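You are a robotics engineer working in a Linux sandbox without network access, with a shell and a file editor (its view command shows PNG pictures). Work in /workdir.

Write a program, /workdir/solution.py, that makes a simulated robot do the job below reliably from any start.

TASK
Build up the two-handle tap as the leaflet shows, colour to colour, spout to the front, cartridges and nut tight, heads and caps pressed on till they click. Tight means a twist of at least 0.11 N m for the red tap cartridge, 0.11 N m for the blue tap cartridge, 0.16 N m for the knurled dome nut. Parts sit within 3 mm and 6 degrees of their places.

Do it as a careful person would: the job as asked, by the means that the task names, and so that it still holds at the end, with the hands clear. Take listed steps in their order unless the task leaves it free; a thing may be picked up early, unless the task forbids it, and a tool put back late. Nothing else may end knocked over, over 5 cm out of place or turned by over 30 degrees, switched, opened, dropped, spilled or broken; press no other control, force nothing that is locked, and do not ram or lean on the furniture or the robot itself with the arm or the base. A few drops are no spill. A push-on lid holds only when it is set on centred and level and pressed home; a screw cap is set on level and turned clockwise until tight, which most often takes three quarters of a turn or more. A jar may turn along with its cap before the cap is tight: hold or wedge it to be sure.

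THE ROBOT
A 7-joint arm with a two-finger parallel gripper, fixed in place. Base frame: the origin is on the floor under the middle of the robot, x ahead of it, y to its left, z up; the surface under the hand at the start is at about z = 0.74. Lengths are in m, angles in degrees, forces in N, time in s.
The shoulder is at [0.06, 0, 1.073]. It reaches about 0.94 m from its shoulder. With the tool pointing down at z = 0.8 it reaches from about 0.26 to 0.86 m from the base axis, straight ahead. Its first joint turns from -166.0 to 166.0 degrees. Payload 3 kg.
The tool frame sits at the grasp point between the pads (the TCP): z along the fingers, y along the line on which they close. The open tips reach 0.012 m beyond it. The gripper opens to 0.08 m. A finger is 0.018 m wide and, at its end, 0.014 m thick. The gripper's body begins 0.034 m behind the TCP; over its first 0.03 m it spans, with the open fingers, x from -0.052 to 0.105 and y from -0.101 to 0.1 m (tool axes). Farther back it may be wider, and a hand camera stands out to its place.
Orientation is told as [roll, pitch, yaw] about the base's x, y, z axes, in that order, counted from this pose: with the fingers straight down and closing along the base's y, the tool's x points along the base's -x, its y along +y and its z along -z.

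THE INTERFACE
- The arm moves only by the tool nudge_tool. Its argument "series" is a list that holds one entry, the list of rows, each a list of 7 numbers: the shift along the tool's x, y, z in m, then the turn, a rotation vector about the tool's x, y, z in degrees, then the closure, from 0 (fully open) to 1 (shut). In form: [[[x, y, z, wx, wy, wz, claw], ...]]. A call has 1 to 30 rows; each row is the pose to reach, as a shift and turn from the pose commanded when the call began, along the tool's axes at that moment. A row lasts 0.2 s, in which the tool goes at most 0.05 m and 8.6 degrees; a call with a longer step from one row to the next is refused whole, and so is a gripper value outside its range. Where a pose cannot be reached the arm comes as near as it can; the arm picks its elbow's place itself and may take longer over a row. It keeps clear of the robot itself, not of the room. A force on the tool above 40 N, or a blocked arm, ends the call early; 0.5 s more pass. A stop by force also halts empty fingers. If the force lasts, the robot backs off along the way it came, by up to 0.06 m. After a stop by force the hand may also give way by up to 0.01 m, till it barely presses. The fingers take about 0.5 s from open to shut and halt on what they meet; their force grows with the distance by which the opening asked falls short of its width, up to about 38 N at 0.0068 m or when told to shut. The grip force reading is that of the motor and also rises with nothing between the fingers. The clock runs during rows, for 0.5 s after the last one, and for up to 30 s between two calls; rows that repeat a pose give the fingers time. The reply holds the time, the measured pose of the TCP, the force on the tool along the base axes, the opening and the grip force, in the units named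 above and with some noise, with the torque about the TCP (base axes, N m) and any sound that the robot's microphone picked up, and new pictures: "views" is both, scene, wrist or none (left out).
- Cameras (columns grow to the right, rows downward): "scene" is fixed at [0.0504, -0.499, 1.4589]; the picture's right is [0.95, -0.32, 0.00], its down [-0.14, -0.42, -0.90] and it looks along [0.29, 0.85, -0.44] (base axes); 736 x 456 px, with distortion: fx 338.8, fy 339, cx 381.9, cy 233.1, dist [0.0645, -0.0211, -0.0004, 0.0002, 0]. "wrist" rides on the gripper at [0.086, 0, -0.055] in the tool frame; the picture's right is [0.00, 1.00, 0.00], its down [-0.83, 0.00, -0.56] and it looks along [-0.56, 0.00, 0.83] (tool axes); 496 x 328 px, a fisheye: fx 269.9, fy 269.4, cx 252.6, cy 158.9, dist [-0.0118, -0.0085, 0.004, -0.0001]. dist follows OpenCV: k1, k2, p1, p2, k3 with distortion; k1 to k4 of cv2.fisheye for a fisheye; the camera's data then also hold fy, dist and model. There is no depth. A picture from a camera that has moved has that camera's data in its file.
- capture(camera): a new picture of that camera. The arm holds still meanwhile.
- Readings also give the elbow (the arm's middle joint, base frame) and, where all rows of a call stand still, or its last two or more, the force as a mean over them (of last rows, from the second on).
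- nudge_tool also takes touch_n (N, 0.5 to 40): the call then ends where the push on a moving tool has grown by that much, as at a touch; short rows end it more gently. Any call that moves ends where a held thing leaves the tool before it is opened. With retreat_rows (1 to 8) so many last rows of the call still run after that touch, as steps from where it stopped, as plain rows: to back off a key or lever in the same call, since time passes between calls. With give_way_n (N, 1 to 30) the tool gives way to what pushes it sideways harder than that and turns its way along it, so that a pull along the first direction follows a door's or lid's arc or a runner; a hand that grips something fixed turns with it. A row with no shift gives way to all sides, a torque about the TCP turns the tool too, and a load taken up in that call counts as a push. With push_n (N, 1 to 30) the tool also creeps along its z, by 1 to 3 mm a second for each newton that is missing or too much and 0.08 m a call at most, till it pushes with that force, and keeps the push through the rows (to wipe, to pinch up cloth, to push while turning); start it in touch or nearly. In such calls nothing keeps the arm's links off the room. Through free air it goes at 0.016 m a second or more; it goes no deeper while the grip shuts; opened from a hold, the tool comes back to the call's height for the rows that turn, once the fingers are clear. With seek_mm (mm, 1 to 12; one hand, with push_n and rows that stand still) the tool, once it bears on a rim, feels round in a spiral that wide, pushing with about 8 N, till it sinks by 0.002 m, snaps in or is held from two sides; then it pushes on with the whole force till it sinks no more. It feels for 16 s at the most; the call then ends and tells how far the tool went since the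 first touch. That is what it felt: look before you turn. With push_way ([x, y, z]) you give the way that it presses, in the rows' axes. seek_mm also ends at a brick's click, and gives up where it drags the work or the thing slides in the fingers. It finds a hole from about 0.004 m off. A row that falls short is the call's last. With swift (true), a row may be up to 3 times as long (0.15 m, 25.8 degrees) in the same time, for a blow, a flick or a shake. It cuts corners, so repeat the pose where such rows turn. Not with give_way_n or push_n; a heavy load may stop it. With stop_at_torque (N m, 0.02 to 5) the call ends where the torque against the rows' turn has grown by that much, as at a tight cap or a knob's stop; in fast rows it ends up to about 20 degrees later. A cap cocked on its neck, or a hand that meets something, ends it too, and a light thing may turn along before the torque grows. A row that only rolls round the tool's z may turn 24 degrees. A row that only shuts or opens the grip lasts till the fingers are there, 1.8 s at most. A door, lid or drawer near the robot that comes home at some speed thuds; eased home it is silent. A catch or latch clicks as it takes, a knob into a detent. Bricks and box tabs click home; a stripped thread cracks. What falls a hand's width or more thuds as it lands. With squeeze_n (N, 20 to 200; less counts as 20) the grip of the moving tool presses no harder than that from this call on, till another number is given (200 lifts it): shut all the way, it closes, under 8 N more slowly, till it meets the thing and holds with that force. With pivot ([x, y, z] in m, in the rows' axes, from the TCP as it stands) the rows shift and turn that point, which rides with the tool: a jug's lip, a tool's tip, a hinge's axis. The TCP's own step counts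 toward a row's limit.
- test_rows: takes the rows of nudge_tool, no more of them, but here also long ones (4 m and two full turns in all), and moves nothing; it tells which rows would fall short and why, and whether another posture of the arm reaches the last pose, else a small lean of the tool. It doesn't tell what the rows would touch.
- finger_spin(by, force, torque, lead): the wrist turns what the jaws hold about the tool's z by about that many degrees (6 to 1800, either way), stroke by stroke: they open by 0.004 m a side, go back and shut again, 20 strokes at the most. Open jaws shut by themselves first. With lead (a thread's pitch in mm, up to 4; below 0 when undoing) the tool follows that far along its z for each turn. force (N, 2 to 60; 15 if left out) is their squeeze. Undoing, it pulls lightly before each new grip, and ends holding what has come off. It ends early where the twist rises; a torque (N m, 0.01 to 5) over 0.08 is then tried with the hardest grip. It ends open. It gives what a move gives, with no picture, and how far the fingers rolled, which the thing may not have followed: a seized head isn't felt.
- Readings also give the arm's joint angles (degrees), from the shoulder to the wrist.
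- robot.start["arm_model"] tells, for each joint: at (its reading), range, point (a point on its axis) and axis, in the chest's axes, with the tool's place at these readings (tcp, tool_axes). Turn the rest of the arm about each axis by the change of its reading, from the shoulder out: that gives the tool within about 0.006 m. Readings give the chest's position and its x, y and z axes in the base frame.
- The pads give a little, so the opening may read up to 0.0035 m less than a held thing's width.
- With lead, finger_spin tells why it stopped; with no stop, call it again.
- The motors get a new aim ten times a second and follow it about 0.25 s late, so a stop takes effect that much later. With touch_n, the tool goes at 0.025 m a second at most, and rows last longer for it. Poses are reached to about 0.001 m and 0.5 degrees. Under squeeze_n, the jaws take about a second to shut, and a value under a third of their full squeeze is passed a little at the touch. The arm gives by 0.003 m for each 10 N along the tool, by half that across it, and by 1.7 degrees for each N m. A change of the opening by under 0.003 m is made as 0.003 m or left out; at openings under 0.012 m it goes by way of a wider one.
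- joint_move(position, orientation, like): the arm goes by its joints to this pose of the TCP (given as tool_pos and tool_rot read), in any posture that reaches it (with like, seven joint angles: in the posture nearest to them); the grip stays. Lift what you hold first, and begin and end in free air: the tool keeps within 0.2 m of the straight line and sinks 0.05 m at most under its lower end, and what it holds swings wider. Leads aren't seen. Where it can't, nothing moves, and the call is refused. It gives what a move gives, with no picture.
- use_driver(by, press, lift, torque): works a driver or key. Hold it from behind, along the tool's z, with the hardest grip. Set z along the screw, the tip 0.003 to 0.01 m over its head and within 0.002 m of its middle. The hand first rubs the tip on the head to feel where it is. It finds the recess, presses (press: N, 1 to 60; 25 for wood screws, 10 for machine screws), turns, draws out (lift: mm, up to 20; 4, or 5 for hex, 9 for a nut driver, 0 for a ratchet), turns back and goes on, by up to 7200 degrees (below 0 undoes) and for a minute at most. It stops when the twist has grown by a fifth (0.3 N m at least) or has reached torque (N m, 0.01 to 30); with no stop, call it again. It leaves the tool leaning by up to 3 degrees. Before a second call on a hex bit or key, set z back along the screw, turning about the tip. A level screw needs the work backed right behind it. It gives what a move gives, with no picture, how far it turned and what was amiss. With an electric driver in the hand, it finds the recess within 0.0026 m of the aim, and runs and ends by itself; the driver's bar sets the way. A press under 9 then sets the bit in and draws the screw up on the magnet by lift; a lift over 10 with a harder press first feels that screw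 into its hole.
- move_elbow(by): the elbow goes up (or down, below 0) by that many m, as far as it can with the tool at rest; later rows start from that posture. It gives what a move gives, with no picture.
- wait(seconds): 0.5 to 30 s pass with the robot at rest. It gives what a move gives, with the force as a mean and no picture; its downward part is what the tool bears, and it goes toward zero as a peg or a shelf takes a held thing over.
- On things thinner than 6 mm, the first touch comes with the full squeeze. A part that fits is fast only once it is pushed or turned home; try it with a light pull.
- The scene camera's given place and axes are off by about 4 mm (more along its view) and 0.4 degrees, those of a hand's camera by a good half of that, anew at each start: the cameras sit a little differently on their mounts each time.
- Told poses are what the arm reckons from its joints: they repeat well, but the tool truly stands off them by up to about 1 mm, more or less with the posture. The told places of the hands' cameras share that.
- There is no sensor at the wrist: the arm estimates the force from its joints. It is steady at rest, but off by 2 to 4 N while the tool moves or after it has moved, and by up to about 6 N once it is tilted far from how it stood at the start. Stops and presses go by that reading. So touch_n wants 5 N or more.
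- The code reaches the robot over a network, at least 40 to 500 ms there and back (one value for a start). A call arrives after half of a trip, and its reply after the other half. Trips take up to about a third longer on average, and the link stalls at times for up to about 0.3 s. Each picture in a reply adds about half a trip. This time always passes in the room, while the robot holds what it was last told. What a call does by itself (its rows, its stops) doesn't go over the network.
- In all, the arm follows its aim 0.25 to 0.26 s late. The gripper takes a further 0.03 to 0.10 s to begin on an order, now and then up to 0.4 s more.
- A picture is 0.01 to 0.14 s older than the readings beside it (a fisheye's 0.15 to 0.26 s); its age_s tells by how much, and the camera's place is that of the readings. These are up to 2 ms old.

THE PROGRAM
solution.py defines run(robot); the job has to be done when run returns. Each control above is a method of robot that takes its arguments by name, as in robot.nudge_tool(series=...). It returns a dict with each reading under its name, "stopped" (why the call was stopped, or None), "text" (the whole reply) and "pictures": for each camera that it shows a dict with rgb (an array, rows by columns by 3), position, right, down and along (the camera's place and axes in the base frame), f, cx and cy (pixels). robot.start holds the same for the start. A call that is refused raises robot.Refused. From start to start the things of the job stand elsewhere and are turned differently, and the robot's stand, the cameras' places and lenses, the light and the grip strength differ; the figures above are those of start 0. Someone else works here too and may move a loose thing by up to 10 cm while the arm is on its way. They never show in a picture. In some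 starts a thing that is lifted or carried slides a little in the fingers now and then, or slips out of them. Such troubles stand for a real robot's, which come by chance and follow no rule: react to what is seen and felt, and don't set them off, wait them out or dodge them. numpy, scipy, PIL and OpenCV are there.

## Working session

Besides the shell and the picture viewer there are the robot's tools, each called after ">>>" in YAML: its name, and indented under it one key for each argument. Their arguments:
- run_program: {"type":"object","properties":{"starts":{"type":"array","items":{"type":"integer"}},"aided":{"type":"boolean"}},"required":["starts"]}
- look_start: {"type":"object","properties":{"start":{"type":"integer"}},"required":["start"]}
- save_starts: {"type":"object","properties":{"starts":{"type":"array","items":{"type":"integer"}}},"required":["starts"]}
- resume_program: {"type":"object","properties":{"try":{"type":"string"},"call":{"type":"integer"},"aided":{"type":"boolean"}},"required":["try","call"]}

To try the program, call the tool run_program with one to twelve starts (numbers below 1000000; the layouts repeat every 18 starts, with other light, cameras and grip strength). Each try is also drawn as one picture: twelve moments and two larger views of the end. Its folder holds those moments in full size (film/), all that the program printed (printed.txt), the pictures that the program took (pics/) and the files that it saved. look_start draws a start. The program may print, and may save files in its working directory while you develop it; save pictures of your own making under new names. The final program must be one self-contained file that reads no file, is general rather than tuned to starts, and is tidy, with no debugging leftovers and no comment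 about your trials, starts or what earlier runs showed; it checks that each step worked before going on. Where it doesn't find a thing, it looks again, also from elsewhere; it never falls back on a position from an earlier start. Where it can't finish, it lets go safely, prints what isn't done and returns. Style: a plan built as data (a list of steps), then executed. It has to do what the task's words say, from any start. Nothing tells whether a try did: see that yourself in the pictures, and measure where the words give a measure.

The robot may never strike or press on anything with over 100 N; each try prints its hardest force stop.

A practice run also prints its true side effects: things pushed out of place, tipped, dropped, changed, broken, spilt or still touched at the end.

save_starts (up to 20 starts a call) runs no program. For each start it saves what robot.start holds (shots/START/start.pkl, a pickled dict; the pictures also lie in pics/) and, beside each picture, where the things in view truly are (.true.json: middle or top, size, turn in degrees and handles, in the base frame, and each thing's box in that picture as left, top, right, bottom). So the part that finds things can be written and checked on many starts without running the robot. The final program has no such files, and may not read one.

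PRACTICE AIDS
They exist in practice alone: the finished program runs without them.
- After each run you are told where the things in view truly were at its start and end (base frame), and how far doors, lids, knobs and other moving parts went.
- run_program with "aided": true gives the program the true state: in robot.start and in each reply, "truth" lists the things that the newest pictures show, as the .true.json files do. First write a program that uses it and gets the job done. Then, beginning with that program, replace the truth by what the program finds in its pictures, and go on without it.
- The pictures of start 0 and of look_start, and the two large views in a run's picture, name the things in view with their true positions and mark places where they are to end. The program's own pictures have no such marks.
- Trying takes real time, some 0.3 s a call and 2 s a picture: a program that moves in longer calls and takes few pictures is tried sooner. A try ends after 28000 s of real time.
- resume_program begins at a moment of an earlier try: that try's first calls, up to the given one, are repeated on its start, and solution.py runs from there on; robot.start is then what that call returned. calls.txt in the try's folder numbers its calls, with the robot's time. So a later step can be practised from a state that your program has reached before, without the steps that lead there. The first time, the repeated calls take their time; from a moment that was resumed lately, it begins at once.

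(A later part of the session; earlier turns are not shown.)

```bash
cd /workdir; cat src/60_scene.py src/65_grips.py
```

```text
# ---------------------------------------------------------------- the room and what the hand may touch

def hand_boxes(width):
    """Boxes round the hand, in the tool frame, each widened by the room that it wants."""
    w = width / MM / 2
    fingers = [((-9.5, w, -6), (9.5, w + 14.5, 12), 0.5), ((-10, w + 5, -14), (10, w + 22, -6), 1.5),
               ((-11, w + 10, -34), (11, w + 27, -14), 2)]
    boxes = fingers + [((a[0], -b[1], a[2]), (b[0], -a[1], b[2]), room) for a, b, room in fingers] + [
        ((-21, -102, -50), (21, 102, -33), 1.5), ((-34, -104, -105), (36, 104, -47), 3),
        ((-52, -22, -72), (-20, 17, -43), 2), ((78, -14, -75), (95, 14, -47), 3),
        ((70, -15, -100), (105, 15, -55), 3), ((30, -20, -110), (80, 20, -72), 3),
        ((-45, -45, -150), (45, 45, -105), 5), ((-58, -58, -280), (58, 58, -150), 8)]
    return np.array([(np.subtract(a, room), np.add(b, room)) for a, b, room in boxes]) * MM


class Hull:
    """Boxes that move together, each given by its lowest and highest corner."""

    def __init__(self, boxes, corners=None):
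        low, high = np.array(boxes, np.float32).transpose(1, 2, 0)[..., None]
        self.middles, self.halves = (low + high) / 2, (high - low) / 2
        self.low, self.high = low.min(1), high.max(1)
        self.corners = corners
        if corners is None:
            self.corners = np.array([corner for box in boxes for corner in itertools.product(*np.transpose(box))])

    def gap(self, pose, points, far):
        """The least distance of the points from the boxes, up to far; below 0 inside."""
        q = np.float32(pose.R.T) @ np.asarray(points, np.float32).T - np.float32(pose.p @ pose.R)[:, None]
        q = q[:, np.all((q > self.low - far) & (q < self.high + far), 0)]
        x, y, z = np.abs(q[:, None] - self.middles) - self.halves
        return float(np.maximum(np.maximum(x, y), z).min(initial=far))


@functools.cache
def hand_hull(width):
    return Hull(hand_boxes(width))


@functools.cache
def load_hull(kind):
    skins = [piece.skin() for piece in kind.shape.pieces]
    return Hull([(skin.min(0), skin.max(0)) for skin in skins], kind.shape.skin[::3])


class Obstacles:
    """Points and walls to keep clear of, over a floor. A wall is (point, normal toward the free side).

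    mishaps are tool poses at which something went wrong.
    """

    FAR, WRIST = 0.02, 0.068

    def __init__(self, points, walls, floor, mishaps):
        self.points, self.floor, self.mishaps = np.asfortranarray(points, np.float32), floor, mishaps
        self.normals = np.array([normal for _, normal in walls]).reshape(-1, 3)
        self.offsets = np.array([point @ normal for point, normal in walls])

    def gap(self, pose, hull, over_floor=0.0):
        """The room round a hull. It has to keep over_floor above the floor."""
        corners = pose.at(hull.corners)
        if corners[:, 2].min() < self.floor + over_floor:
            return -1.0
        walls = (corners @ self.normals.T - self.offsets).min(initial=1)
        return walls if walls < 0 else min(walls, hull.gap(pose, self.points, self.FAR))

    def hand_gap(self, tool, width, over_floor=0.0):
        gap = self.gap(tool, hand_hull(round(width, 4)), over_floor)
        if gap < 0 or tool.axis[2] < -0.95:
            return gap
        wrist = wrist_centre(tool.p, tool.R)
        nearest = np.linalg.norm(self.points - wrist, axis=1).min(initial=wrist[2] - self.floor)
        return min(gap, nearest - self.WRIST)

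    def qualms(self, tool):
        """The cost of doing again what went wrong before."""
        return sum(3 * ramp(np.degrees(np.linalg.norm(rotation_vector(tool.R @ other.R.T))), 50, 15)
                   for other in self.mishaps if np.linalg.norm((tool.p - other.p)[:2]) < 0.015)


class Scene:
    """The tap, the table with its walls, the things on it and the clutter that is no part of the job.

    falls tells, for each kind of thing that may have fallen, where the hand was at that time.
    """

    AREA = (-0.52, -0.36), (0.52, 0.32)

    def __init__(self, tap):
        self.tap, self.sides, self.walls, self.leaflet, self.things, self.mishaps = tap, [], [], [], [], []
        self.clutter, self.falls = np.zeros((0, 3)), {}

    def update(self, views):
        """Maps anew all that isn't on the tap."""
        volume = Volume(views, self.tap, *self.AREA)
        if not self.sides:
            self.corners = volume.table_corners()
            self.sides = [((a + b) / 2, unit(self.corners.mean(0) - (a + b) / 2))
                          for a, b in zip(self.corners, np.roll(self.corners, 1, 0))]
            self.walls = sorted(self.sides, key=lambda side: np.linalg.norm(side[0] - SHOULDER))[1:]
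        behind = volume.footprint(self.tap.at(patch([-0.3, 0.3], [0.04, 0.2], 0)), 0)
        self.leaflet = detect(volume, views, [LEAFLET], behind) or self.leaflet
        free = volume.footprint(self.corners, 0) & ~volume.footprint(self.tap.at(TAP_BODY.skin), 0)
        for leaflet in self.leaflet:
            free &= ~volume.footprint(leaflet.skin, 0.004)
        self.things = [thing for thing in self.things if not thing.loose]
        self.things += detect(volume, views, self.missing(), free, self.things)
        middle = self.corners.mean(0)
        free &= volume.footprint(middle + [0.97, 0.97, 1] * (self.corners - middle), 0)
        for thing in (*self.things, *self.leaflet):
            free &= ~volume.footprint(thing.skin, 0.01 + 0.1 * min(thing.kind.size, 0.15))
        self.clutter = volume.clutter(free)

    def recognise(self, thing, views, reach):
        """The thing's pose, in any attitude within reach of its place, and how well the views agree with it."""
        kind, middle = thing.kind, self.tap.local(thing.middle)[:2]
        volume = Volume(views, self.tap, middle - reach, middle + reach)
        others = [other for other in self.things if other is not thing]

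        def possible(pose):
            skin = self.tap.local(pose.at(kind.shape.skin))
            sunk = np.any([skin[:, 2] < -2 * MM] + [piece.holds(skin + MM * Z) for piece in TAP_BODY.pieces], 0)
            return sunk.mean() < 0.03 and not any(Thing(kind, pose).overlaps(other) for other in others)

        def doubt(pose):
            raised = pose.at(kind.shape.skin)[:, 2].min() > self.tap.p[2] + 6 * MM
            return kind.round * (0.045 * (pose.axis[2] < 0.99999) + 0.1 * raised + (not possible(pose)))

        free = volume.footprint(self.corners, 0)
        for other in (*self.leaflet, *(other for other in others if other.kind in HANDLES)):
            free &= ~volume.footprint(other.skin, 0.002)
        if kind.round:
            places = volume.patches(kind.probes[0][0], free)
            props = stack(self.tap.at(TAP_BODY.skin), *(other.skin for other in others if other.kind not in HANDLES))
            under = cKDTree(props[:, :2]).query_ball_point(places[:, :2], 0.007)
            places = [[*place[:2], props[near, 2].max(initial=place[2])] for place, near in zip(places, under)]
            guesses = tumbles(kind, places, views, possible)
        else:
            guesses = [other.pose for other in detect(volume, views, [kind], free, others)]
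        results = [refine(kind, pose, views, (6, 4, 3, 2, 2, 1.5, 1.5)) for pose in (thing.pose, *guesses)]
        DEBUG[:] = results
        return max(((pose, fits - doubt(pose)) for pose, fits in results), key=lambda result: result[1])

    def suspects(self, kind):
        """Places at which a thing that isn't on the map may lie: where it fell, and the clutter."""
        start = self.falls.get(kind, self.tap.p)
        places = [start] * (kind in self.falls)
        for point in sorted(self.clutter, key=lambda point: np.linalg.norm(point - start)):
            if all(np.linalg.norm((point - place)[:2]) > 0.08 for place in places):
                places.append(point)
        return [np.array([*place[:2], self.tap.p[2]]) for place in places[:10]]

    def missing(self):
        return [kind for kind in KINDS for _ in range(kind.count - sum(thing.kind is kind for thing in self.things))]

    def loose(self, kind):
        return [thing for thing in self.things if thing.kind is kind and thing.loose]

    def obstacles(self, without=(), also=()):
        things = [thing for thing in (*self.leaflet, *self.things, *also) if thing not in without]
        points = np.concatenate([self.tap.at(TAP_BODY.skin), self.clutter] + [thing.skin for thing in things])
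        return Obstacles(points, self.walls, self.tap.p[2], self.mishaps)


# ---------------------------------------------------------------- grips

class Handle:
    """A round stretch of a thing that the pads can pinch. They keep beyond its start, by one of the slides.

    A rough handle holds the thing well enough to move it, but not to fit it.
    """

    def __init__(self, start, end, width, slides=(0,), rough=False, cost=0):
        self.points = line(start, end, 0.5) * MM
        self.axis = unit(np.subtract(end, start))
        self.width, self.slides, self.rough, self.cost = width * MM, np.array(slides) * MM, rough, cost

    def tools(self, pose):
        """Places and axes of the tool round the handle, and the points that the pads should cover."""
        points, axis = pose.at(self.points), pose.R @ self.axis
        level = unit(np.cross(axis, Z if abs(axis[2]) < 0.999 else pose.p - SHOULDER))
        spin, pitch, slide = combinations(np.radians(range(0, 360, 10)), np.radians(range(-180, 180, 5)), self.slides)
        y = level * np.cos(spin) + np.cross(axis, level) * np.sin(spin)
        z = np.cross(y, axis) * np.sin(pitch) - axis * np.cos(pitch)
        p = points[0] + axis * (slide + 12 * MM * abs(np.cos(pitch)) + 9.5 * MM * abs(np.sin(pitch)))
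        return p, np.stack([np.cross(y, z), y, z], -1), points


class Ends:
    """The two ends of a slim thing that lies; pinching them gets it out of a slot."""

    rough, cost = True, 1

    def __init__(self, length, width):
        self.length, self.width = length * MM, width * MM

    def tools(self, pose):
        tip, along = pose.at(self.length * Z), unit(pose.axis * [1, 1, 0]) * (abs(pose.axis[2]) < 0.5)
        way, skew, pitch, aside = combinations([-1, 1], [-0.12, 0, 0.12], np.radians(range(-30, 31, 5)), range(-6, 7, 3))
        along = unit(along + skew * np.cross(along, Z))
        y, across = along * way, np.cross(along, Z)
        z = across * np.sin(pitch) - Z * np.cos(pitch)
        p = tip - along * (self.width / 2 - MM) + across * aside * MM
        return p, np.stack([np.cross(y, z), y, z], -1), line(tip - 2 * MM * Z, tip + 4 * MM * Z, 0.5 * MM)


def combinations(*ranges):
    return [column.reshape(-1, 1) for column in np.meshgrid(*ranges)]


def waist(low, high, width, **options):
    return Handle((0, 0, low), (0, 0, high), width, **options)


HANDLES = {BASE_RING: [waist(1.5, 6.5, 50)], GLIDE_RING: [waist(1.5, 5, 36)], SHROUD: [waist(11, 19, 41)],
           NUT: [waist(2.5, 14, 36)],
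           SPOUT: [waist(18, 39, 36), waist(29, 39, 36, cost=3), Handle(*SPOUT_PATH[1:3], 17, range(0, 81, 16), True),
                   Handle(*SPOUT_PATH[2:4], 17, rough=True)]}
for hue in ("red", "blue"):
    HANDLES.update({HEAD[hue]: [waist(7, 25, 44)], CAP[hue]: [waist(7.7, 12.8, 22)],
                    CARTRIDGE[hue]: [waist(18, 29.5, 21, slides=(0, 2, 4)), waist(31, 40, 14.2, slides=(0, 2), rough=True),
                                     waist(12, 1, 18.6, rough=True), Ends(53.5, 55.5)]})
BALANCE = {SPOUT: np.array([72, 0, 38]) * MM}
TABLE_ROOM = 0.7 * MM

Grip = namedtuple("Grip", "cost tool handle opening")
Goal = namedtuple("Goal", "cost pose")
Swing = namedtuple("Swing", "grip pivot arc pivots sweep")


def grips(thing, handles, spare, floor):
    """The ways to hold a thing where it lies, with the jaws wider than it by spare; the cheapest first."""
    found = []
    for handle in handles:
        p, R, points = handle.tools(thing.pose)
        p, R, back = np.repeat(p, 2, 0), np.repeat(R, 2, 0), np.tile([0, 3 * MM], len(p))
        y, opening = R[..., 1], handle.width + spare
        lowest = p[:, 2] + (R[:, 2] @ hand_hull(opening).corners.T).min(1)
        up = unit(Z - y * y[:, 2:])
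        p = p + up * (back + np.maximum(TABLE_ROOM + floor - lowest, 0) / (up[:, 2] + 1e-6))[:, None]
        cost = strain(p, R) + 2 * abs(y[:, 2]) + 0.2 * back / MM
        p, R, cost = (a[cost < np.inf] for a in (p, R, cost))
        on_pad = (points - p[:, None]) @ R / MM
        depth = np.minimum(9.5 - abs(on_pad[..., 0]), 8.75 - abs(on_pad[..., 2] - 3.25))
        bite = 0.5 * ramp(depth, 0, 3).sum(1)
        lever = np.linalg.norm((p - thing.pose.at(BALANCE.get(thing.kind, thing.kind.middle)))[:, :2], axis=1)
        cost = cost + handle.cost + 3 / (bite + 0.1) + handle.rough * (1 + lever / 0.025)
        found += [Grip(cost[k], Pose(p[k], R[k]), handle, opening) for k in np.flatnonzero(bite > 0.8)]
    return sorted(found, key=lambda grip: grip.cost)


def off(tool, by=0.025):
    """The pose from which the open fingers slide straight onto their place."""
    return tool.shifted(by * unit(Z - tool.R[:, 1] * tool.R[2, 1]))


def access(tool, opening, obstacles, own):
    """The cost of coming down to a tool pose round a thing with the skin own; infinite if it is barred."""
    least = Obstacles.FAR
    for pose in (tool, off(tool, 0.012), *(off(tool).raised(z) for z in (0, 0.025, 0.05, 0.09))):
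        least = min(least, obstacles.hand_gap(pose, opening))
        if least < 0 or hand_hull(opening).gap(pose, own, 0.0) < 0 or not reachable(pose):
            return np.inf
    return 2 * ramp(least, 6 * MM, 0) + 0.5 * ramp(least, 15 * MM, 0) + obstacles.qualms(tool)


def transfers(thing, goals, obstacles, rough=False):
    """Pairs of a grip and a goal with which the hand can move the thing there, the cheapest first."""
    handles = [handle for handle in HANDLES[thing.kind] if rough or not handle.rough]
    options = [grip._replace(cost=grip.cost + extra) for spare, extra in ((10 * MM, 0), (5 * MM, 1))
               for grip in grips(thing, handles, spare, obstacles.floor)]
    if not goals or not options:
        return
    goal_costs = np.array([goal.cost for goal in goals])
    goal_p, goal_R = np.array([goal.pose.p for goal in goals]), np.array([goal.pose.R for goal in goals])
    skin, tie, known = thing.skin, itertools.count(), {}
    queue = [(grip.cost, next(tie), grip, None, None) for grip in options]
    heapq.heapify(queue)
    while queue:
        cost, _, grip, choices, goal = heapq.heappop(queue)
        held = thing.pose.inverse() @ grip.tool
        if goal:
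            yield cost, grip, goal
        elif choices is None:
            p, R = goal_p + goal_R @ held.p, goal_R @ held.R
            costs = goal_costs + strain(p, R)
            costs[p[:, 2] + (R[:, 2] @ hand_hull(grip.opening).corners.T).min(1) < obstacles.floor] = np.inf
            if costs.min() < np.inf:
                closed = hand_hull(grip.handle.width + 2 * MM).gap(grip.tool, skin, 0.0) >= 0
                costs += cost + (access(grip.tool, grip.opening, obstacles, skin) if closed else np.inf)
                choices = [(costs[k], goals[k]) for k in np.argsort(costs)[:60] if costs[k] < np.inf]
        else:
            (_, goal), *choices = choices
            tool = goal.pose @ held
            key = grip.handle, *np.rint([*tool.p * 2000, *tool.R.ravel() * 50])
            if key not in known:
                known[key] = access(tool, grip.handle.width + 6 * MM, obstacles, goal.pose.at(thing.kind.shape.skin))
            cost += known[key]
            if cost < np.inf:
                heapq.heappush(queue, (cost, next(tie), grip, None, goal))
        if choices:
            heapq.heappush(queue, (choices[0][0], next(tie), grip, choices, None))


def spots(scene, thing, attitude, obstacles, count=3):
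    """Goals on free and handy parts of the table for a thing with these axes, turned any way."""
    kind, ground = thing.kind, cKDTree(obstacles.points[::3, :2])
    places = scene.tap.at(patch(np.arange(-0.36, 0.37, 0.02), np.arange(-0.24, 0.05, 0.02), 0))
    handy = (abs(np.linalg.norm((places - SHOULDER)[:, :2], axis=1) - 0.58) / 0.15
             + np.linalg.norm(places - thing.middle, axis=1))
    stands, goals = kind.round and abs(attitude[2, 2]) > 0.99, []
    for yaw in range(0, 360, 10 if stands else 30):
        R = turn(Z, yaw) @ attitude
        skin = (kind.shape.skin - kind.middle) @ R.T
        if not goals or not stands:
            outline = places[:, None] + skin[cv2.convexHull(np.float32(skin[:, :2]), returnPoints=False)[::2, 0]]
            outline = np.concatenate([outline, (outline + np.roll(outline, 1, 1)) / 2, places[:, None]], 1)
            room = ground.query(outline[..., :2], distance_upper_bound=0.08)[0].min(1)
            inside = np.min([(outline - point) @ normal for point, normal in scene.sides], (0, 2))
            costs = handy + 4 * ramp(np.minimum(room, inside + 0.02), 0.06, 0.015)
            best = []
            for k in np.argsort(costs):
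                if min(room[k], inside[k]) > 0.015 and all(np.linalg.norm(places[k] - places[j]) > 0.07 for j in best):
                    best.append(k)
        goals += [Goal(costs[k], Pose(places[k] - R @ kind.middle - Z * skin[:, 2].min(), R)) for k in best[:count]]
    return goals


def ease(thing, goals, obstacles):
    """The cost of the best way to fit a thing at one of the goals."""
    return next(transfers(thing, goals, obstacles), [np.inf])[0]


def tipped(tool, pivot, degrees):
    """The tool pose turned about the line on which the fingers close, through a point in the tool's frame."""
    return tool.turned(turn(tool.R[:, 1], degrees), tool.at(pivot))


def over_table(tool, floor, opening=0.04):
    return tool.raised(max(0, floor + TABLE_ROOM - tool.at(hand_hull(opening).corners)[:, 2].min()))


def swings(thing, obstacles):
    """Ways to turn a toppled round thing toward upright where it lies, the cheapest first.

    The pads take it with their corners, so that it can be made to pivot between them.
    """
    kind, handle, tilt, floor = thing.kind, HANDLES[thing.kind][0], angle_between(thing.pose.axis, Z), obstacles.floor
    inverted, pivots = tilt > 135, tilt > 115 and kind not in CAP.values()
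    point = thing.pose.at(Z * (3 * MM if pivots else handle.points[0 if inverted else -5, 2]))
    if np.linalg.norm((obstacles.points - point)[:, :2], axis=1).min() < kind.size + 8 * MM:
        return
    options, opening = [], handle.width + 10 * MM
    for first, end in ((-36, 50), (-30, 50), (-22, 50), (50, -36), (44, -36), (36, -36)):
        arc, pivot = np.clip(end - first, -tilt, tilt), np.array([-5 * np.sign(first), 0, 8.5]) * MM
        if abs(arc) < (80 if inverted else min(tilt - 22, 80)):
            continue
        for yaw in range(0, 360, 10) if inverted else [heading(-arc * thing.pose.axis)]:
            tool = Pose(point - hand(yaw, first) @ pivot, hand(yaw, first))
            low = tool.raised(floor + kind.shape.pieces[0].radius - point[2] - 3 * MM * pivots)
            sweep = [tipped(low, pivot, arc * t) for t in (1, 0.8, 0.6, 0.4, 0.15)]
            sweep = sweep if pivots else [over_table(pose, floor) for pose in sweep]
            cost = sum(strain(pose.p, pose.R) for pose in (tool, sweep[0])) - abs(arc) / 10
            if over_table(tool, floor).p[2] < tool.p[2] + 1.2 * MM and cost < np.inf:
                options.append(Swing(Grip(cost, over_table(tool, floor), handle, opening), pivot, arc, pivots, sweep))
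    for option in sorted(options, key=lambda option: option.grip.cost):
        if (all(obstacles.hand_gap(pose, opening) > 0 for pose in option.sweep)
                and access(option.grip.tool, opening, obstacles, thing.skin) < 4):
            yield option


def shoves(thing, obstacles):
    """Ways to push a thing over the table with the shut fingers: (cost, first tool pose, shift)."""
    skin, near, hull = thing.skin, cKDTree(obstacles.points), hand_hull(0.0)
    tight = min(near.query(skin)[0].min(), 3 * MM) - MM
    for bearing, length in itertools.product(range(0, 360, 5), (0.025, 0.045, 0.07)):
        way = turn(Z, bearing) @ X
        path = np.linspace(0, length, 6)[:, None] * way
        if near.query(skin[::2] + path[:, None])[0].min() < tight:
            continue
        rear, found = skin[np.argmin(skin @ way)], []
        for yaw, pitch, aside in itertools.product((0, 90, 180, 270), (0, -10, 10), range(-9, 10, 3)):
            R = hand(bearing + yaw, pitch)
            tips = hull.corners[:8] @ R.T
            tips = np.concatenate([tips, hull.corners[24:32] @ R.T])
            place = rear - way * (np.max(tips @ way) + 3 * MM) + aside * MM * np.cross(Z, way)
            tool = Pose([*place[:2], obstacles.floor + 1.5 * MM - tips[:, 2].min()], R)
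            found.append((float(strain(tool.p, tool.R)) + abs(aside) / 5 + length / 0.02, tool))
        for cost, tool in sorted(found, key=lambda option: option[0]):
            cost += access(tool, 0.0, obstacles, skin)
            if cost < np.inf and all(obstacles.hand_gap(tool.shifted(shift), 0.0) >= 0 for shift in path):
                yield cost + 3 * (1 - abs(thing.pose.axis @ way)), tool, way * length
                break
```

```bash
cd /workdir; cat dev/hook.py dev/rec.py dev/mk.sh dev/tr.sh dev/res.sh dev/state.py dev/v1.py; ls runs | tail -20
```

```text
DUMP=[]; DEBUG=[]
TNAME={'shroud':'valve shroud','dome nut':'knurled dome nut','spout':'swivel spout','leaflet':'tap leaflet'}
for h in ('red','blue'): TNAME.update({f'{h} head':f'{h} tap head',f'{h} cap':f'{h} index cap',f'{h} cartridge':f'{h} tap cartridge'})
np.set_printoptions(precision=2,suppress=True,linewidth=200)
import time as _time,pickle as _pickle
_T0=_time.time()
def _pk(p): return (p.p,p.R)
def _state(w):
    sc=w.scene
    return dict(falls={k.name:p for k,p in sc.falls.items()},tap=_pk(sc.tap),mount=_pk(w.arm.camera.mount),tint=w.arm.camera.table_tint,corners=getattr(sc,'corners',None),sides=sc.sides,walls=sc.walls,clutter=sc.clutter,
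        things=[(t.kind.name,t.pose.p,t.pose.R,t.loose) for t in sc.leaflet+sc.things],load=(sc.leaflet+sc.things).index(w.load) if w.load else None,hold=_pk(w.hold) if w.hold else None,opening=w.arm.opening,fitted={PLAN.index(s):(sc.leaflet+sc.things).index(t) for s,t in getattr(w,'fitted',{}).items()})
def _short(a):
    if isinstance(a,Thing): return a.kind.name
    if isinstance(a,Step): return f'{getattr(a.kind,"name","")}@{a.u}'
    if isinstance(a,Grip): return f'grip(c{a.cost:.1f} w{a.handle.width*1e3:.0f} lean{angle_between(a.tool.axis,-Z):.0f} roll{np.degrees(np.arcsin(a.tool.R[2,1])):.0f})'
    return ''
def _wrap(cls,name):
    f=getattr(cls,name,None)
    if f is None: return
    def g(self,*a,**k):
        r=self.arm.robot
        r.note(f'>> {name}',*map(_short,a),f'[{_time.time()-_T0:.0f}s]')
        if self.scene: DUMP.append((name,r._n,len(r._pics),[_short(x) for x in a],_state(self)))
        out=f(self,*a,**k)
        if self.scene: DUMP.append(('/'+name,r._n,len(r._pics),[_short(x) for x in a],_state(self)))
        return out
    setattr(cls,name,g)
for _n in 'find_tap survey inspect search turn_over take let_go put_down insert lay screw_on click_on screw stage shove clear_front free_hand square_spout press_top unwind'.split(): _wrap(Builder,_n)
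_refine=refine
def refine(kind,pose,views,*a,**k):
    p,f=_refine(kind,pose,views,*a,**k)
    if k or a: print(f'  refine {kind.name} n{len(views)} fit {f:.2f} d{(p.at(kind.middle)-pose.at(kind.middle))*1e3} turn {np.degrees(np.linalg.norm(rotation_vector(p.R@pose.R.T))):.1f}',file=_NOTE[0]._f,flush=True)
    return p,f
_NOTE=[None,None]; _init=Worker.__init__
def _newinit(self,robot):
    _NOTE[:]=robot,self; _init(self,robot)
Worker.__init__=_newinit
def _truth(w,*names):
    tr=w.arm.robot._last.get('truth') or []
    tr=tr["things"] if isinstance(tr,dict) else tr
    for t in tr:
        if any(n in t["name"] for n in names): print("  TRUE",t["name"],w.scene.tap.local(np.array(t["centre"]))*1e3,"foot",round((t["foot_top_z"][0]-0.74)*1e3,1),"yaw",t["yaw"],"tilt",t["tilt"])


class Recorder:
    SKIP=('time','tool_pos','tool_rot','wrist_force','wrist_torque','gripper_width','gripper_force','joint angles','elbow','chest position','chest axes',"joints allow a turn about the tool's z of",'truth')
    def __init__(self,robot):
        self._r=robot; self.start=robot.start; self.Refused=robot.Refused; self._n=0; self._f=open('trace.txt','w'); self._pics=[]; self._held=None; self._last=robot.start
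    def note(self,*a):
        print('#',*a,file=self._f,flush=True)
    def __getattr__(self,name):
        def call(**kw):
            try: r=getattr(self._r,name)(**kw)
            except Exception as e:
                print(name,'REFUSED',e,file=self._f,flush=True); raise
            self._n+=1
            a={k:(f'{len(v[0])}rows claw{v[0][-1][6]:.2f}' if k=='series' else v) for k,v in kw.items()}
            extra=' | '.join(l for l in r.get('text','').split('\n') if l.split(':')[0] not in self.SKIP)[:400]; extra=__import__('re').sub(r'stops so far[^|]*\|? ?','',extra)
            s=''
            if 'tool_pos' in r:
                self._last=r
                s=f"t{r['time']} p{r['tool_pos']} r{r['tool_rot']} F{r['wrist_force']} Tz{r['wrist_torque'][2]} w{r['gripper_width']} j{[round(j) for j in r['joint angles']]}"
            if r.get('pictures'):
                self._pics.append((self._n,{**{k:v for k,v in self._last.items() if k!='pictures'},**r})); extra=f'pic {len(self._pics)-1}'
            print(self._n,name,*(f'{k}={v}' for k,v in a.items()),s,extra,file=self._f,flush=True)
            self.watch(r)
            return r
        return call
    def watch(self,r):
        w=_NOTE[1]
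        if not (w and getattr(w,'load',None) and r.get('truth') and 'tool_pos' in r): self._held=None; return
        roll,pitch,yaw=r['tool_rot']; tool=Pose(r['tool_pos'],hand(yaw,pitch,roll)); name=TNAME.get(w.load.kind.name,w.load.kind.name)
        tr=r['truth']; tr=tr['things'] if isinstance(tr,dict) else tr
        c=[t for t in tr if t['name']==name]
        if not c: return
        want=(tool@w.hold).at(w.load.kind.middle); t=min(c,key=lambda t:np.linalg.norm(t['centre']-want))
        d=tool.R.T@(t['centre']-want)*1e3; tilt=t['tilt']-angle_between((tool@w.hold).axis,Z)
        if self._held is None: self.note('HELD',name,d,round(tilt))
        elif np.linalg.norm(d-self._held[0])>2 or abs(tilt-self._held[1])>2.5: print('  SLID',name,'call',self._n,d,round(tilt),'w',r['gripper_width'])
        else: return
        self._held=(d,tilt)
_run=run
def run(robot):
    import pickle,builtins
    rec=Recorder(robot); global print
    def print(*a,**k):
        if 'file' not in k: builtins.print('#',*a,file=rec._f,flush=True)
        builtins.print(*a,**k)
    try: _run(rec)
    finally: pickle.dump(dict(start=robot.start,pics=rec._pics,dump=globals().get('DUMP')),open('rec.pkl','wb'))
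#!/bin/bash
# usage: mk.sh upto extra files...
cd /workdir; up=$1; shift
: > solution.py
for f in src/*.py; do b=$(basename $f); if [[ ! "${b:0:2}" > "$up" ]]; then cat $f >> solution.py; fi; done
for f in "$@"; do echo >> solution.py; cat $f >> solution.py; done
python -c "import ast;ast.parse(open('solution.py').read())" && wc -l solution.py
#!/bin/bash
# usage: tr.sh run from-pattern lines
cd /workdir; sed -n "/$2/,\$p" runs/$1/trace.txt | grep -v "test_rows.*every row\|capture\| wait " | sed 's/nudge_tool series=//; s/ j\[.*\]//; s/; the commanded pose.*//; s/the force on the tool changed by as much as was asked/touch/' | cut -c1-220 | head -${3:-40}
#!/bin/bash
# usage: res.sh run call firststep laststep
cd /workdir; python dev/state.py $1 $2
cat > dev/_res.py <<F
def run(robot):
    b=restore(Builder(robot))
    for step in PLAN[$3:$4]:
        b.carry_out(step)
F
dev/mk.sh 99 dev/hook.py dev/_state.py dev/_res.py dev/rec.py
# usage: state.py run call  -> writes dev/_state.py with restore(builder)
import sys,pickle,base64,zlib
run,call=sys.argv[1],int(sys.argv[2])
D=pickle.load(open(f'/workdir/runs/{run}/rec.pkl','rb'))['dump']
e=[d for d in D if d[1]<=call][-1]; print('state from',e[0],e[1],e[3])
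open('/workdir/dev/_state.py','w').write('''
def restore(w):
    import pickle,base64,zlib
    d=pickle.loads(zlib.decompress(base64.b64decode(%r)))
    sc=w.scene=Scene(Pose(*d['tap'])); w.arm.camera=Camera(Pose(*d['mount']),d['tint'])
    for k in ('corners','sides','walls','clutter'): setattr(sc,k,d[k])
    K={k.name:k for k in KINDS+[LEAFLET]}; th=[]
    for n,p,R,loose in d['things']:
        th.append(Thing(K[n],Pose(p,R))); th[-1].loose=loose
    sc.leaflet=[t for t in th if t.kind is LEAFLET]; sc.things=[t for t in th if t.kind is not LEAFLET]
    sc.falls={K[n]:p for n,p in d.get('falls',{}).items()}
    w.load=th[d['load']] if d['load'] is not None else None; w.hold=Pose(*d['hold']) if d['hold'] else None; w.arm.opening=d['opening']; w.surveys=1; w.fitted={PLAN[i]:th[k] for i,k in d.get('fitted',{}).items()}
    return w
def truth(w,*names):
    r=w.arm.robot.capture(camera="wrist")
    tr=r["truth"]; tr=tr["things"] if isinstance(tr,dict) else tr
    for t in tr:
        if any(n in t["name"] for n in names): print("  TRUE",t["name"],w.scene.tap.local(np.array(t["centre"]))*1e3,"foot",round((t["foot_top_z"][0]-0.74)*1e3,1),"yaw",t["yaw"],"tilt",t["tilt"])
def say(w,name):
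    a=w.arm; foot=((a.tool@w.hold).p if w.load else a.tool.p)
    print(name,'at',w.scene.tap.local(foot)*1e3,'F',a.force,'T',a.torque,'w',a.width,'|',(a.stopped or '')[:150],'snaps',a.snaps)
'''%base64.b64encode(zlib.compress(pickle.dumps(e[4]))).decode())
from dv import *
load_src()
rec=loadrun(sys.argv[1]); ims=[]
for j in map(int,sys.argv[2:]):
    im=rec['pics'][j][1]['pictures']['wrist']['rgb'][:,:,::-1]; im=np.clip(im*1.3,0,255).astype(np.uint8).copy(); cv2.putText(im,str(j),(5,22),0,0.8,(0,255,255),2); ims.append(im)
mont(ims,'dev/m.png',3)
035_start11
035_start4
035_start5
035_start8
036_start0
036_start1
036_start2
036_start3
037_start0
038_start0
039_start0
039_start1
039_start16
039_start8
040_start8
041_start8
042_start0
042_start1
042_start6
042_start8
```

```bash
cd /workdir; cat runs/042_start0/printed.txt; tail -90 runs/042_start0/trace.txt | grep -v "test_rows.*every row" | sed 's/nudge_tool series=//; s/ j\[.*\]//; s/; the commanded pose.*//' | cut -c1-260; ls runs/042_start0 runs/042_start0/film
```

```text
  brass base ring 0.0
  brass base ring 0.01
Trying again, as the hand could not rise.
  inspect blue cartridge 4 0.66 [(0, 0.66), (0, 0.38), (76, 0.33), (66, 0.32), (102, 0.31), (72, 0.3), (102, 0.3)]
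  test blue cartridge 21.0/-0.09 20.4/0.19 19.8/0.01 19.2/-0.10 18.6/-0.09 18.9/0.29 19.5/0.25
  proud blue cartridge 0.5 [-0.8 -0.6  2.7] 0
Trying again, as the hand could not rise.
Giving up, as the hand met something on its way down. Not done:
  screw on: red cartridge
  lay: shroud
  lay: shroud
  lay: glide ring
  clear front: spout
  lay: spout
  square spout: spout
  lay: glide ring
  screw on: dome nut
  square spout: spout
  click on: red head
  click on: blue head
  click on: red cap
  click on: blue cap
217 7rows claw0.64 t265.8 p[0.6825, 0.1305, 0.8214] r[0.0, -0.1, 102.0] F[1.2, 0.4, -0.6] Tz-0.12 w0.0291 
218 7rows claw1.00 squeeze_n=26 t267.8 p[0.6812, 0.1317, 0.8208] r[0.1, 0.1, -18.7] F[-2.1, 1.3, 3.2] Tz0.17 w0.021 
219 7rows claw0.64 t270.3 p[0.682, 0.1301, 0.8214] r[0.0, 0.2, 102.4] F[1.2, -0.9, 1.6] Tz0.01 w0.0291 
220 7rows claw1.00 squeeze_n=26 t272.5 p[0.6812, 0.1316, 0.82] r[0.1, 0.1, -18.7] F[-2.9, -1.3, 1.8] Tz0.19 w0.021 
221 7rows claw0.64 t274.7 p[0.6822, 0.131, 0.8204] r[0.2, 0.1, 101.8] F[1.2, -0.2, 1.3] Tz-0.08 w0.0291 
222 7rows claw1.00 squeeze_n=26 t276.9 p[0.6818, 0.1317, 0.8195] r[0.1, -0.2, -18.3] F[0.3, -0.2, 1.9] Tz-0.11 w0.021 
223 7rows claw0.64 t278.9 p[0.6824, 0.1312, 0.8199] r[0.1, 0.1, 101.9] F[0.9, 0.7, 1.2] Tz0.01 w0.0291 
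224 7rows claw1.00 squeeze_n=26 t280.9 p[0.6822, 0.1314, 0.8192] r[0.2, 0.0, -18.6] F[2.5, 2.0, 3.6] Tz-0.1 w0.021 
225 7rows claw0.64 t283.6 p[0.6817, 0.1312, 0.8192] r[-0.1, 0.1, 101.9] F[1.2, 0.1, 0.1] Tz0.03 w0.0291 
226 7rows claw1.00 squeeze_n=26 t285.6 p[0.6819, 0.1315, 0.8186] r[0.0, 0.1, -18.8] F[-1.0, 2.0, 2.3] Tz-0.04 w0.021 
227 7rows claw0.64 t287.9 p[0.6817, 0.1312, 0.8189] r[-0.1, -0.1, 102.1] F[0.4, -0.1, 0.9] Tz-0.07 w0.0291 
228 7rows claw1.00 squeeze_n=26 t289.9 p[0.6817, 0.1316, 0.8182] r[-0.1, -0.1, -18.7] F[0.1, 4.2, 1.7] Tz-0.01 w0.021 
229 7rows claw0.64 t292.2 p[0.6824, 0.1307, 0.8186] r[0.2, -0.1, 101.9] F[2.1, -1.1, 1.3] Tz-0.04 w0.0291 
230 7rows claw1.00 squeeze_n=26 t294.2 p[0.6812, 0.1318, 0.8179] r[0.0, 0.1, -18.6] F[-0.4, 2.0, 4.0] Tz0.05 w0.021 
231 7rows claw0.64 t296.9 p[0.6816, 0.1316, 0.8172] r[-0.1, 0.0, 102.0] F[0.9, 0.8, 2.1] Tz0.21 w0.0291 
232 7rows claw1.00 squeeze_n=26 t298.9 p[0.6818, 0.1315, 0.8169] r[0.1, 0.1, -19.0] F[-0.2, 2.2, 1.4] Tz-0.15 w0.0204 
233 7rows claw0.64 t300.9 p[0.6822, 0.1297, 0.8172] r[-0.2, 0.2, 101.7] F[1.3, -0.3, 1.2] Tz-0.13 w0.0294 
234 7rows claw1.00 squeeze_n=26 t302.9 p[0.682, 0.1316, 0.8162] r[0.3, 0.0, -18.6] F[-2.0, 2.5, 1.0] Tz0.06 w0.021 
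235 7rows claw0.64 t305.2 p[0.682, 0.1303, 0.816] r[-0.1, 0.0, 101.9] F[1.8, 0.1, 1.0] Tz-0.16 w0.0291 
236 7rows claw1.00 squeeze_n=26 t307.6 p[0.682, 0.1315, 0.8166] r[0.2, 0.2, -18.8] F[0.7, 3.4, 1.6] Tz-0.03 w0.021 
237 7rows claw0.64 t310.0 p[0.6818, 0.1305, 0.8164] r[-0.2, -0.3, 101.8] F[1.5, -1.3, 1.0] Tz-0.07 w0.0291 
238 2rows claw1.00 squeeze_n=26 t311.0 p[0.6821, 0.1313, 0.8164] r[0.0, 0.0, 96.6] F[2.6, 1.3, 1.0] Tz-0.09 w0.021 
239 2rows claw1.00 squeeze_n=26 t312.1 p[0.6823, 0.1308, 0.8165] r[0.0, 0.0, 91.5] F[1.9, 0.6, 1.3] Tz0.19 w0.0204 
240 2rows claw1.00 squeeze_n=26 t313.6 p[0.6822, 0.131, 0.8165] r[0.0, -0.1, 86.6] F[0.7, 0.5, 0.4] Tz0.01 w0.0198 
241 2rows claw1.00 squeeze_n=26 t314.7 p[0.6822, 0.1306, 0.8165] r[0.1, -0.1, 81.6] F[-1.1, 0.4, 1.0] Tz-0.1 w0.0192 
242 2rows claw1.00 squeeze_n=26 t315.7 p[0.6822, 0.1311, 0.8165] r[0.1, -0.1, 76.9] F[1.2, 2.1, 0.6] Tz-0.09 w0.0186 
243 2rows claw1.00 squeeze_n=26 t316.7 p[0.682, 0.1305, 0.8165] r[0.1, -0.1, 72.3] F[0.8, 0.0, 1.8] Tz0.29 w0.0189 
244 2rows claw1.00 squeeze_n=26 t317.8 p[0.6822, 0.1312, 0.8165] r[0.1, -0.1, 67.1] F[1.9, 1.3, 0.1] Tz0.25 w0.0195 
#   test blue cartridge 21.0/-0.09 20.4/0.19 19.8/0.01 19.2/-0.10 18.6/-0.09 18.9/0.29 19.5/0.25
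245 8rows claw0.64 t320.2 p[0.6825, 0.1312, 0.8165] r[0.0, 0.1, 101.5] F[0.7, 0.0, 1.0] Tz-0.09 w0.0297 
# >> press_top blue cartridge@90 [373s]
247 2rows claw0.64 touch_n=20.0 t323.0 p[0.6824, 0.1309, 0.8664] r[0.0, 0.1, 101.3] F[1.8, 0.6, 1.2] Tz-0.1 w0.0297 
248 1rows claw1.00 t324.6 p[0.6824, 0.1309, 0.8663] r[0.0, 0.1, 101.3] F[1.8, 0.6, 1.1] Tz-0.11 w0.0
250 8rows claw1.00 t327.1 p[0.6822, 0.1303, 0.8709] r[0.2, -0.2, 41.8] F[1.1, -1.6, 1.1] Tz-0.19 w0.0 
251 18rows claw1.00 touch_n=8 t331.0 p[0.6818, 0.131, 0.8525] r[0.2, -0.2, 41.8] F[-0.8, -0.6, 2.7] Tz-0.14 w0.0 stopped in row 16: the force on the tool changed by as much as was asked
#   proud blue cartridge 0.5 [-0.8 -0.6  2.7] 0
252 2rows claw1.00 t332.1 p[0.6824, 0.1304, 0.8718] r[0.0, 0.3, 41.8] F[1.2, 0.6, 0.4] Tz-0.19 w0.0 
# >> unwind [383s]
# >> screw_on red cartridge@-90 [383s]
# >> insert red cartridge@-90  [383s]
# >> take red cartridge grip(c0.5 w21 lean0 roll0) [384s]
254 1rows claw0.61 t333.5 p[0.6824, 0.1305, 0.8718] r[-0.1, 0.3, 41.8] F[1.3, 0.7, 0.4] Tz-0.19 w0.0309
256 9rows claw0.61 t336.1 p[0.4958, 0.3941, 0.8657] r[-0.3, 0.5, 70.0] F[2.1, 0.1, 0.6] Tz-0.05 w0.0309 
257 1rows claw0.61 views=wrist t336.9 p[0.4954, 0.3945, 0.8655] r[-0.1, 0.5, 69.9] F[1.4, -0.1, 0.3] Tz0.08 w0.0309 pic 42
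  refine red cartridge n1 fit 0.68 d[-0.3   0.71  0.  ] turn 0.0
259 2rows claw0.61 t338.2 p[0.4801, 0.3529, 0.8211] r[-0.1, -0.1, 69.9] F[1.6, 0.0, 1.0] Tz-0.04 w0.0309 
260 1rows claw0.61 views=wrist t339.0 p[0.4801, 0.3528, 0.821] r[-0.1, 0.0, 69.9] F[1.4, 0.2, 1.0] Tz-0.04 w0.0309 pic 43
  refine red cartridge n2 fit 0.66 d[0.01 0.01 0.  ] turn 0.1
261 5rows claw0.61 touch_n=8 t341.7 p[0.4804, 0.353, 0.7832] r[-0.1, 0.0, 69.9] F[0.3, -0.6, 2.2] Tz0.0 w0.0309 
262 3rows claw0.61 touch_n=8 t342.9 p[0.4806, 0.3536, 0.7762] r[0.2, 0.0, 70.2] F[1.7, -0.1, 2.2] Tz-0.02 w0.0309 
263 1rows claw1.00 squeeze_n=22 t344.3 p[0.4805, 0.3536, 0.7763] r[0.2, 0.0, 70.2] F[1.4, 0.0, 2.1] Tz-0.01 w0.021
264 2rows claw1.00 touch_n=20.0 t345.9 p[0.4808, 0.3535, 0.7987] r[0.2, 0.0, 70.3] F[1.3, 0.0, 1.8] Tz-0.13 w0.0108 stopped in row 1: the held thing left the tool
# HELD red tap cartridge [ 0.2  -0.55 21.67] 0
# Trying again, as the hand could not rise.
# >> free_hand [398s]
265 1rows claw1.00 t346.8 p[0.4807, 0.3534, 0.799] r[0.1, -0.1, 70.3] F[1.4, 0.6, 1.7] Tz-0.05 w0.0069
266 2rows claw1.00 touch_n=20.0 t349.1 p[0.481, 0.353, 0.8387] r[0.2, -0.1, 70.3] F[1.3, -0.5, 0.6] Tz-0.19 w0.0069 
# >> put_down  [402s]
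268 12rows claw1.00 t352.4 p[0.604, -0.1025, 0.8359] r[0.1, 0.1, 10.1] F[0.6, -0.4, 0.5] Tz-0.05 w0.0069 
# HELD red tap cartridge [-0.17 -0.64 21.87] 1
269 2rows claw1.00 touch_n=8 t355.1 p[0.6039, -0.1024, 0.7957] r[0.0, 0.1, 10.2] F[-0.2, 1.4, 1.8] Tz-0.17 w0.0069 stopped in row 2: the force on the tool changed by as much as was asked
# Giving up, as the hand met something on its way down. Not done:
#   screw on: red cartridge
#   lay: shroud
#   lay: shroud
#   lay: glide ring
#   clear front: spout
#   lay: spout
#   square spout: spout
#   lay: glide ring
#   screw on: dome nut
#   square spout: spout
#   click on: red head
#   click on: blue head
#   click on: red cap
#   click on: blue cap
# >> free_hand [411s]
270 1rows claw1.00 t355.9 p[0.604, -0.1025, 0.7957] r[0.0, 0.1, 10.2] F[0.3, 1.2, 1.0] Tz-0.18 w0.0069
271 2rows claw1.00 touch_n=20.0 t358.1 p[0.6043, -0.1023, 0.8355] r[0.0, 0.0, 10.2] F[1.5, 1.1, -0.4] Tz-0.18 w0.0069 
# >> put_down  [415s]
273 1rows claw1.00 t359.1 p[0.6043, -0.1026, 0.8352] r[0.4, -0.2, 10.2] F[1.7, 1.0, -1.0] Tz-0.02 w0.0069 
# HELD red tap cartridge [ 0.26 -0.63 21.16] 1
274 2rows claw1.00 touch_n=8 t361.7 p[0.6036, -0.1022, 0.7956] r[0.4, -0.2, 10.2] F[-0.3, 0.0, 2.1] Tz0.08 w0.0069 stopped in row 2: the force on the tool changed by as much as was asked
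runs/042_start0:
calls.txt
film
film.png
pics
printed.txt
rec.pkl
solution.py
trace.txt

runs/042_start0/film:
00_0s.png
01_22s.png
02_47s.png
03_74s.png
04_97s.png
05_114s.png
06_146s.png
07_176s.png
08_220s.png
09_261s.png
10_325s.png
11_362s.png
```

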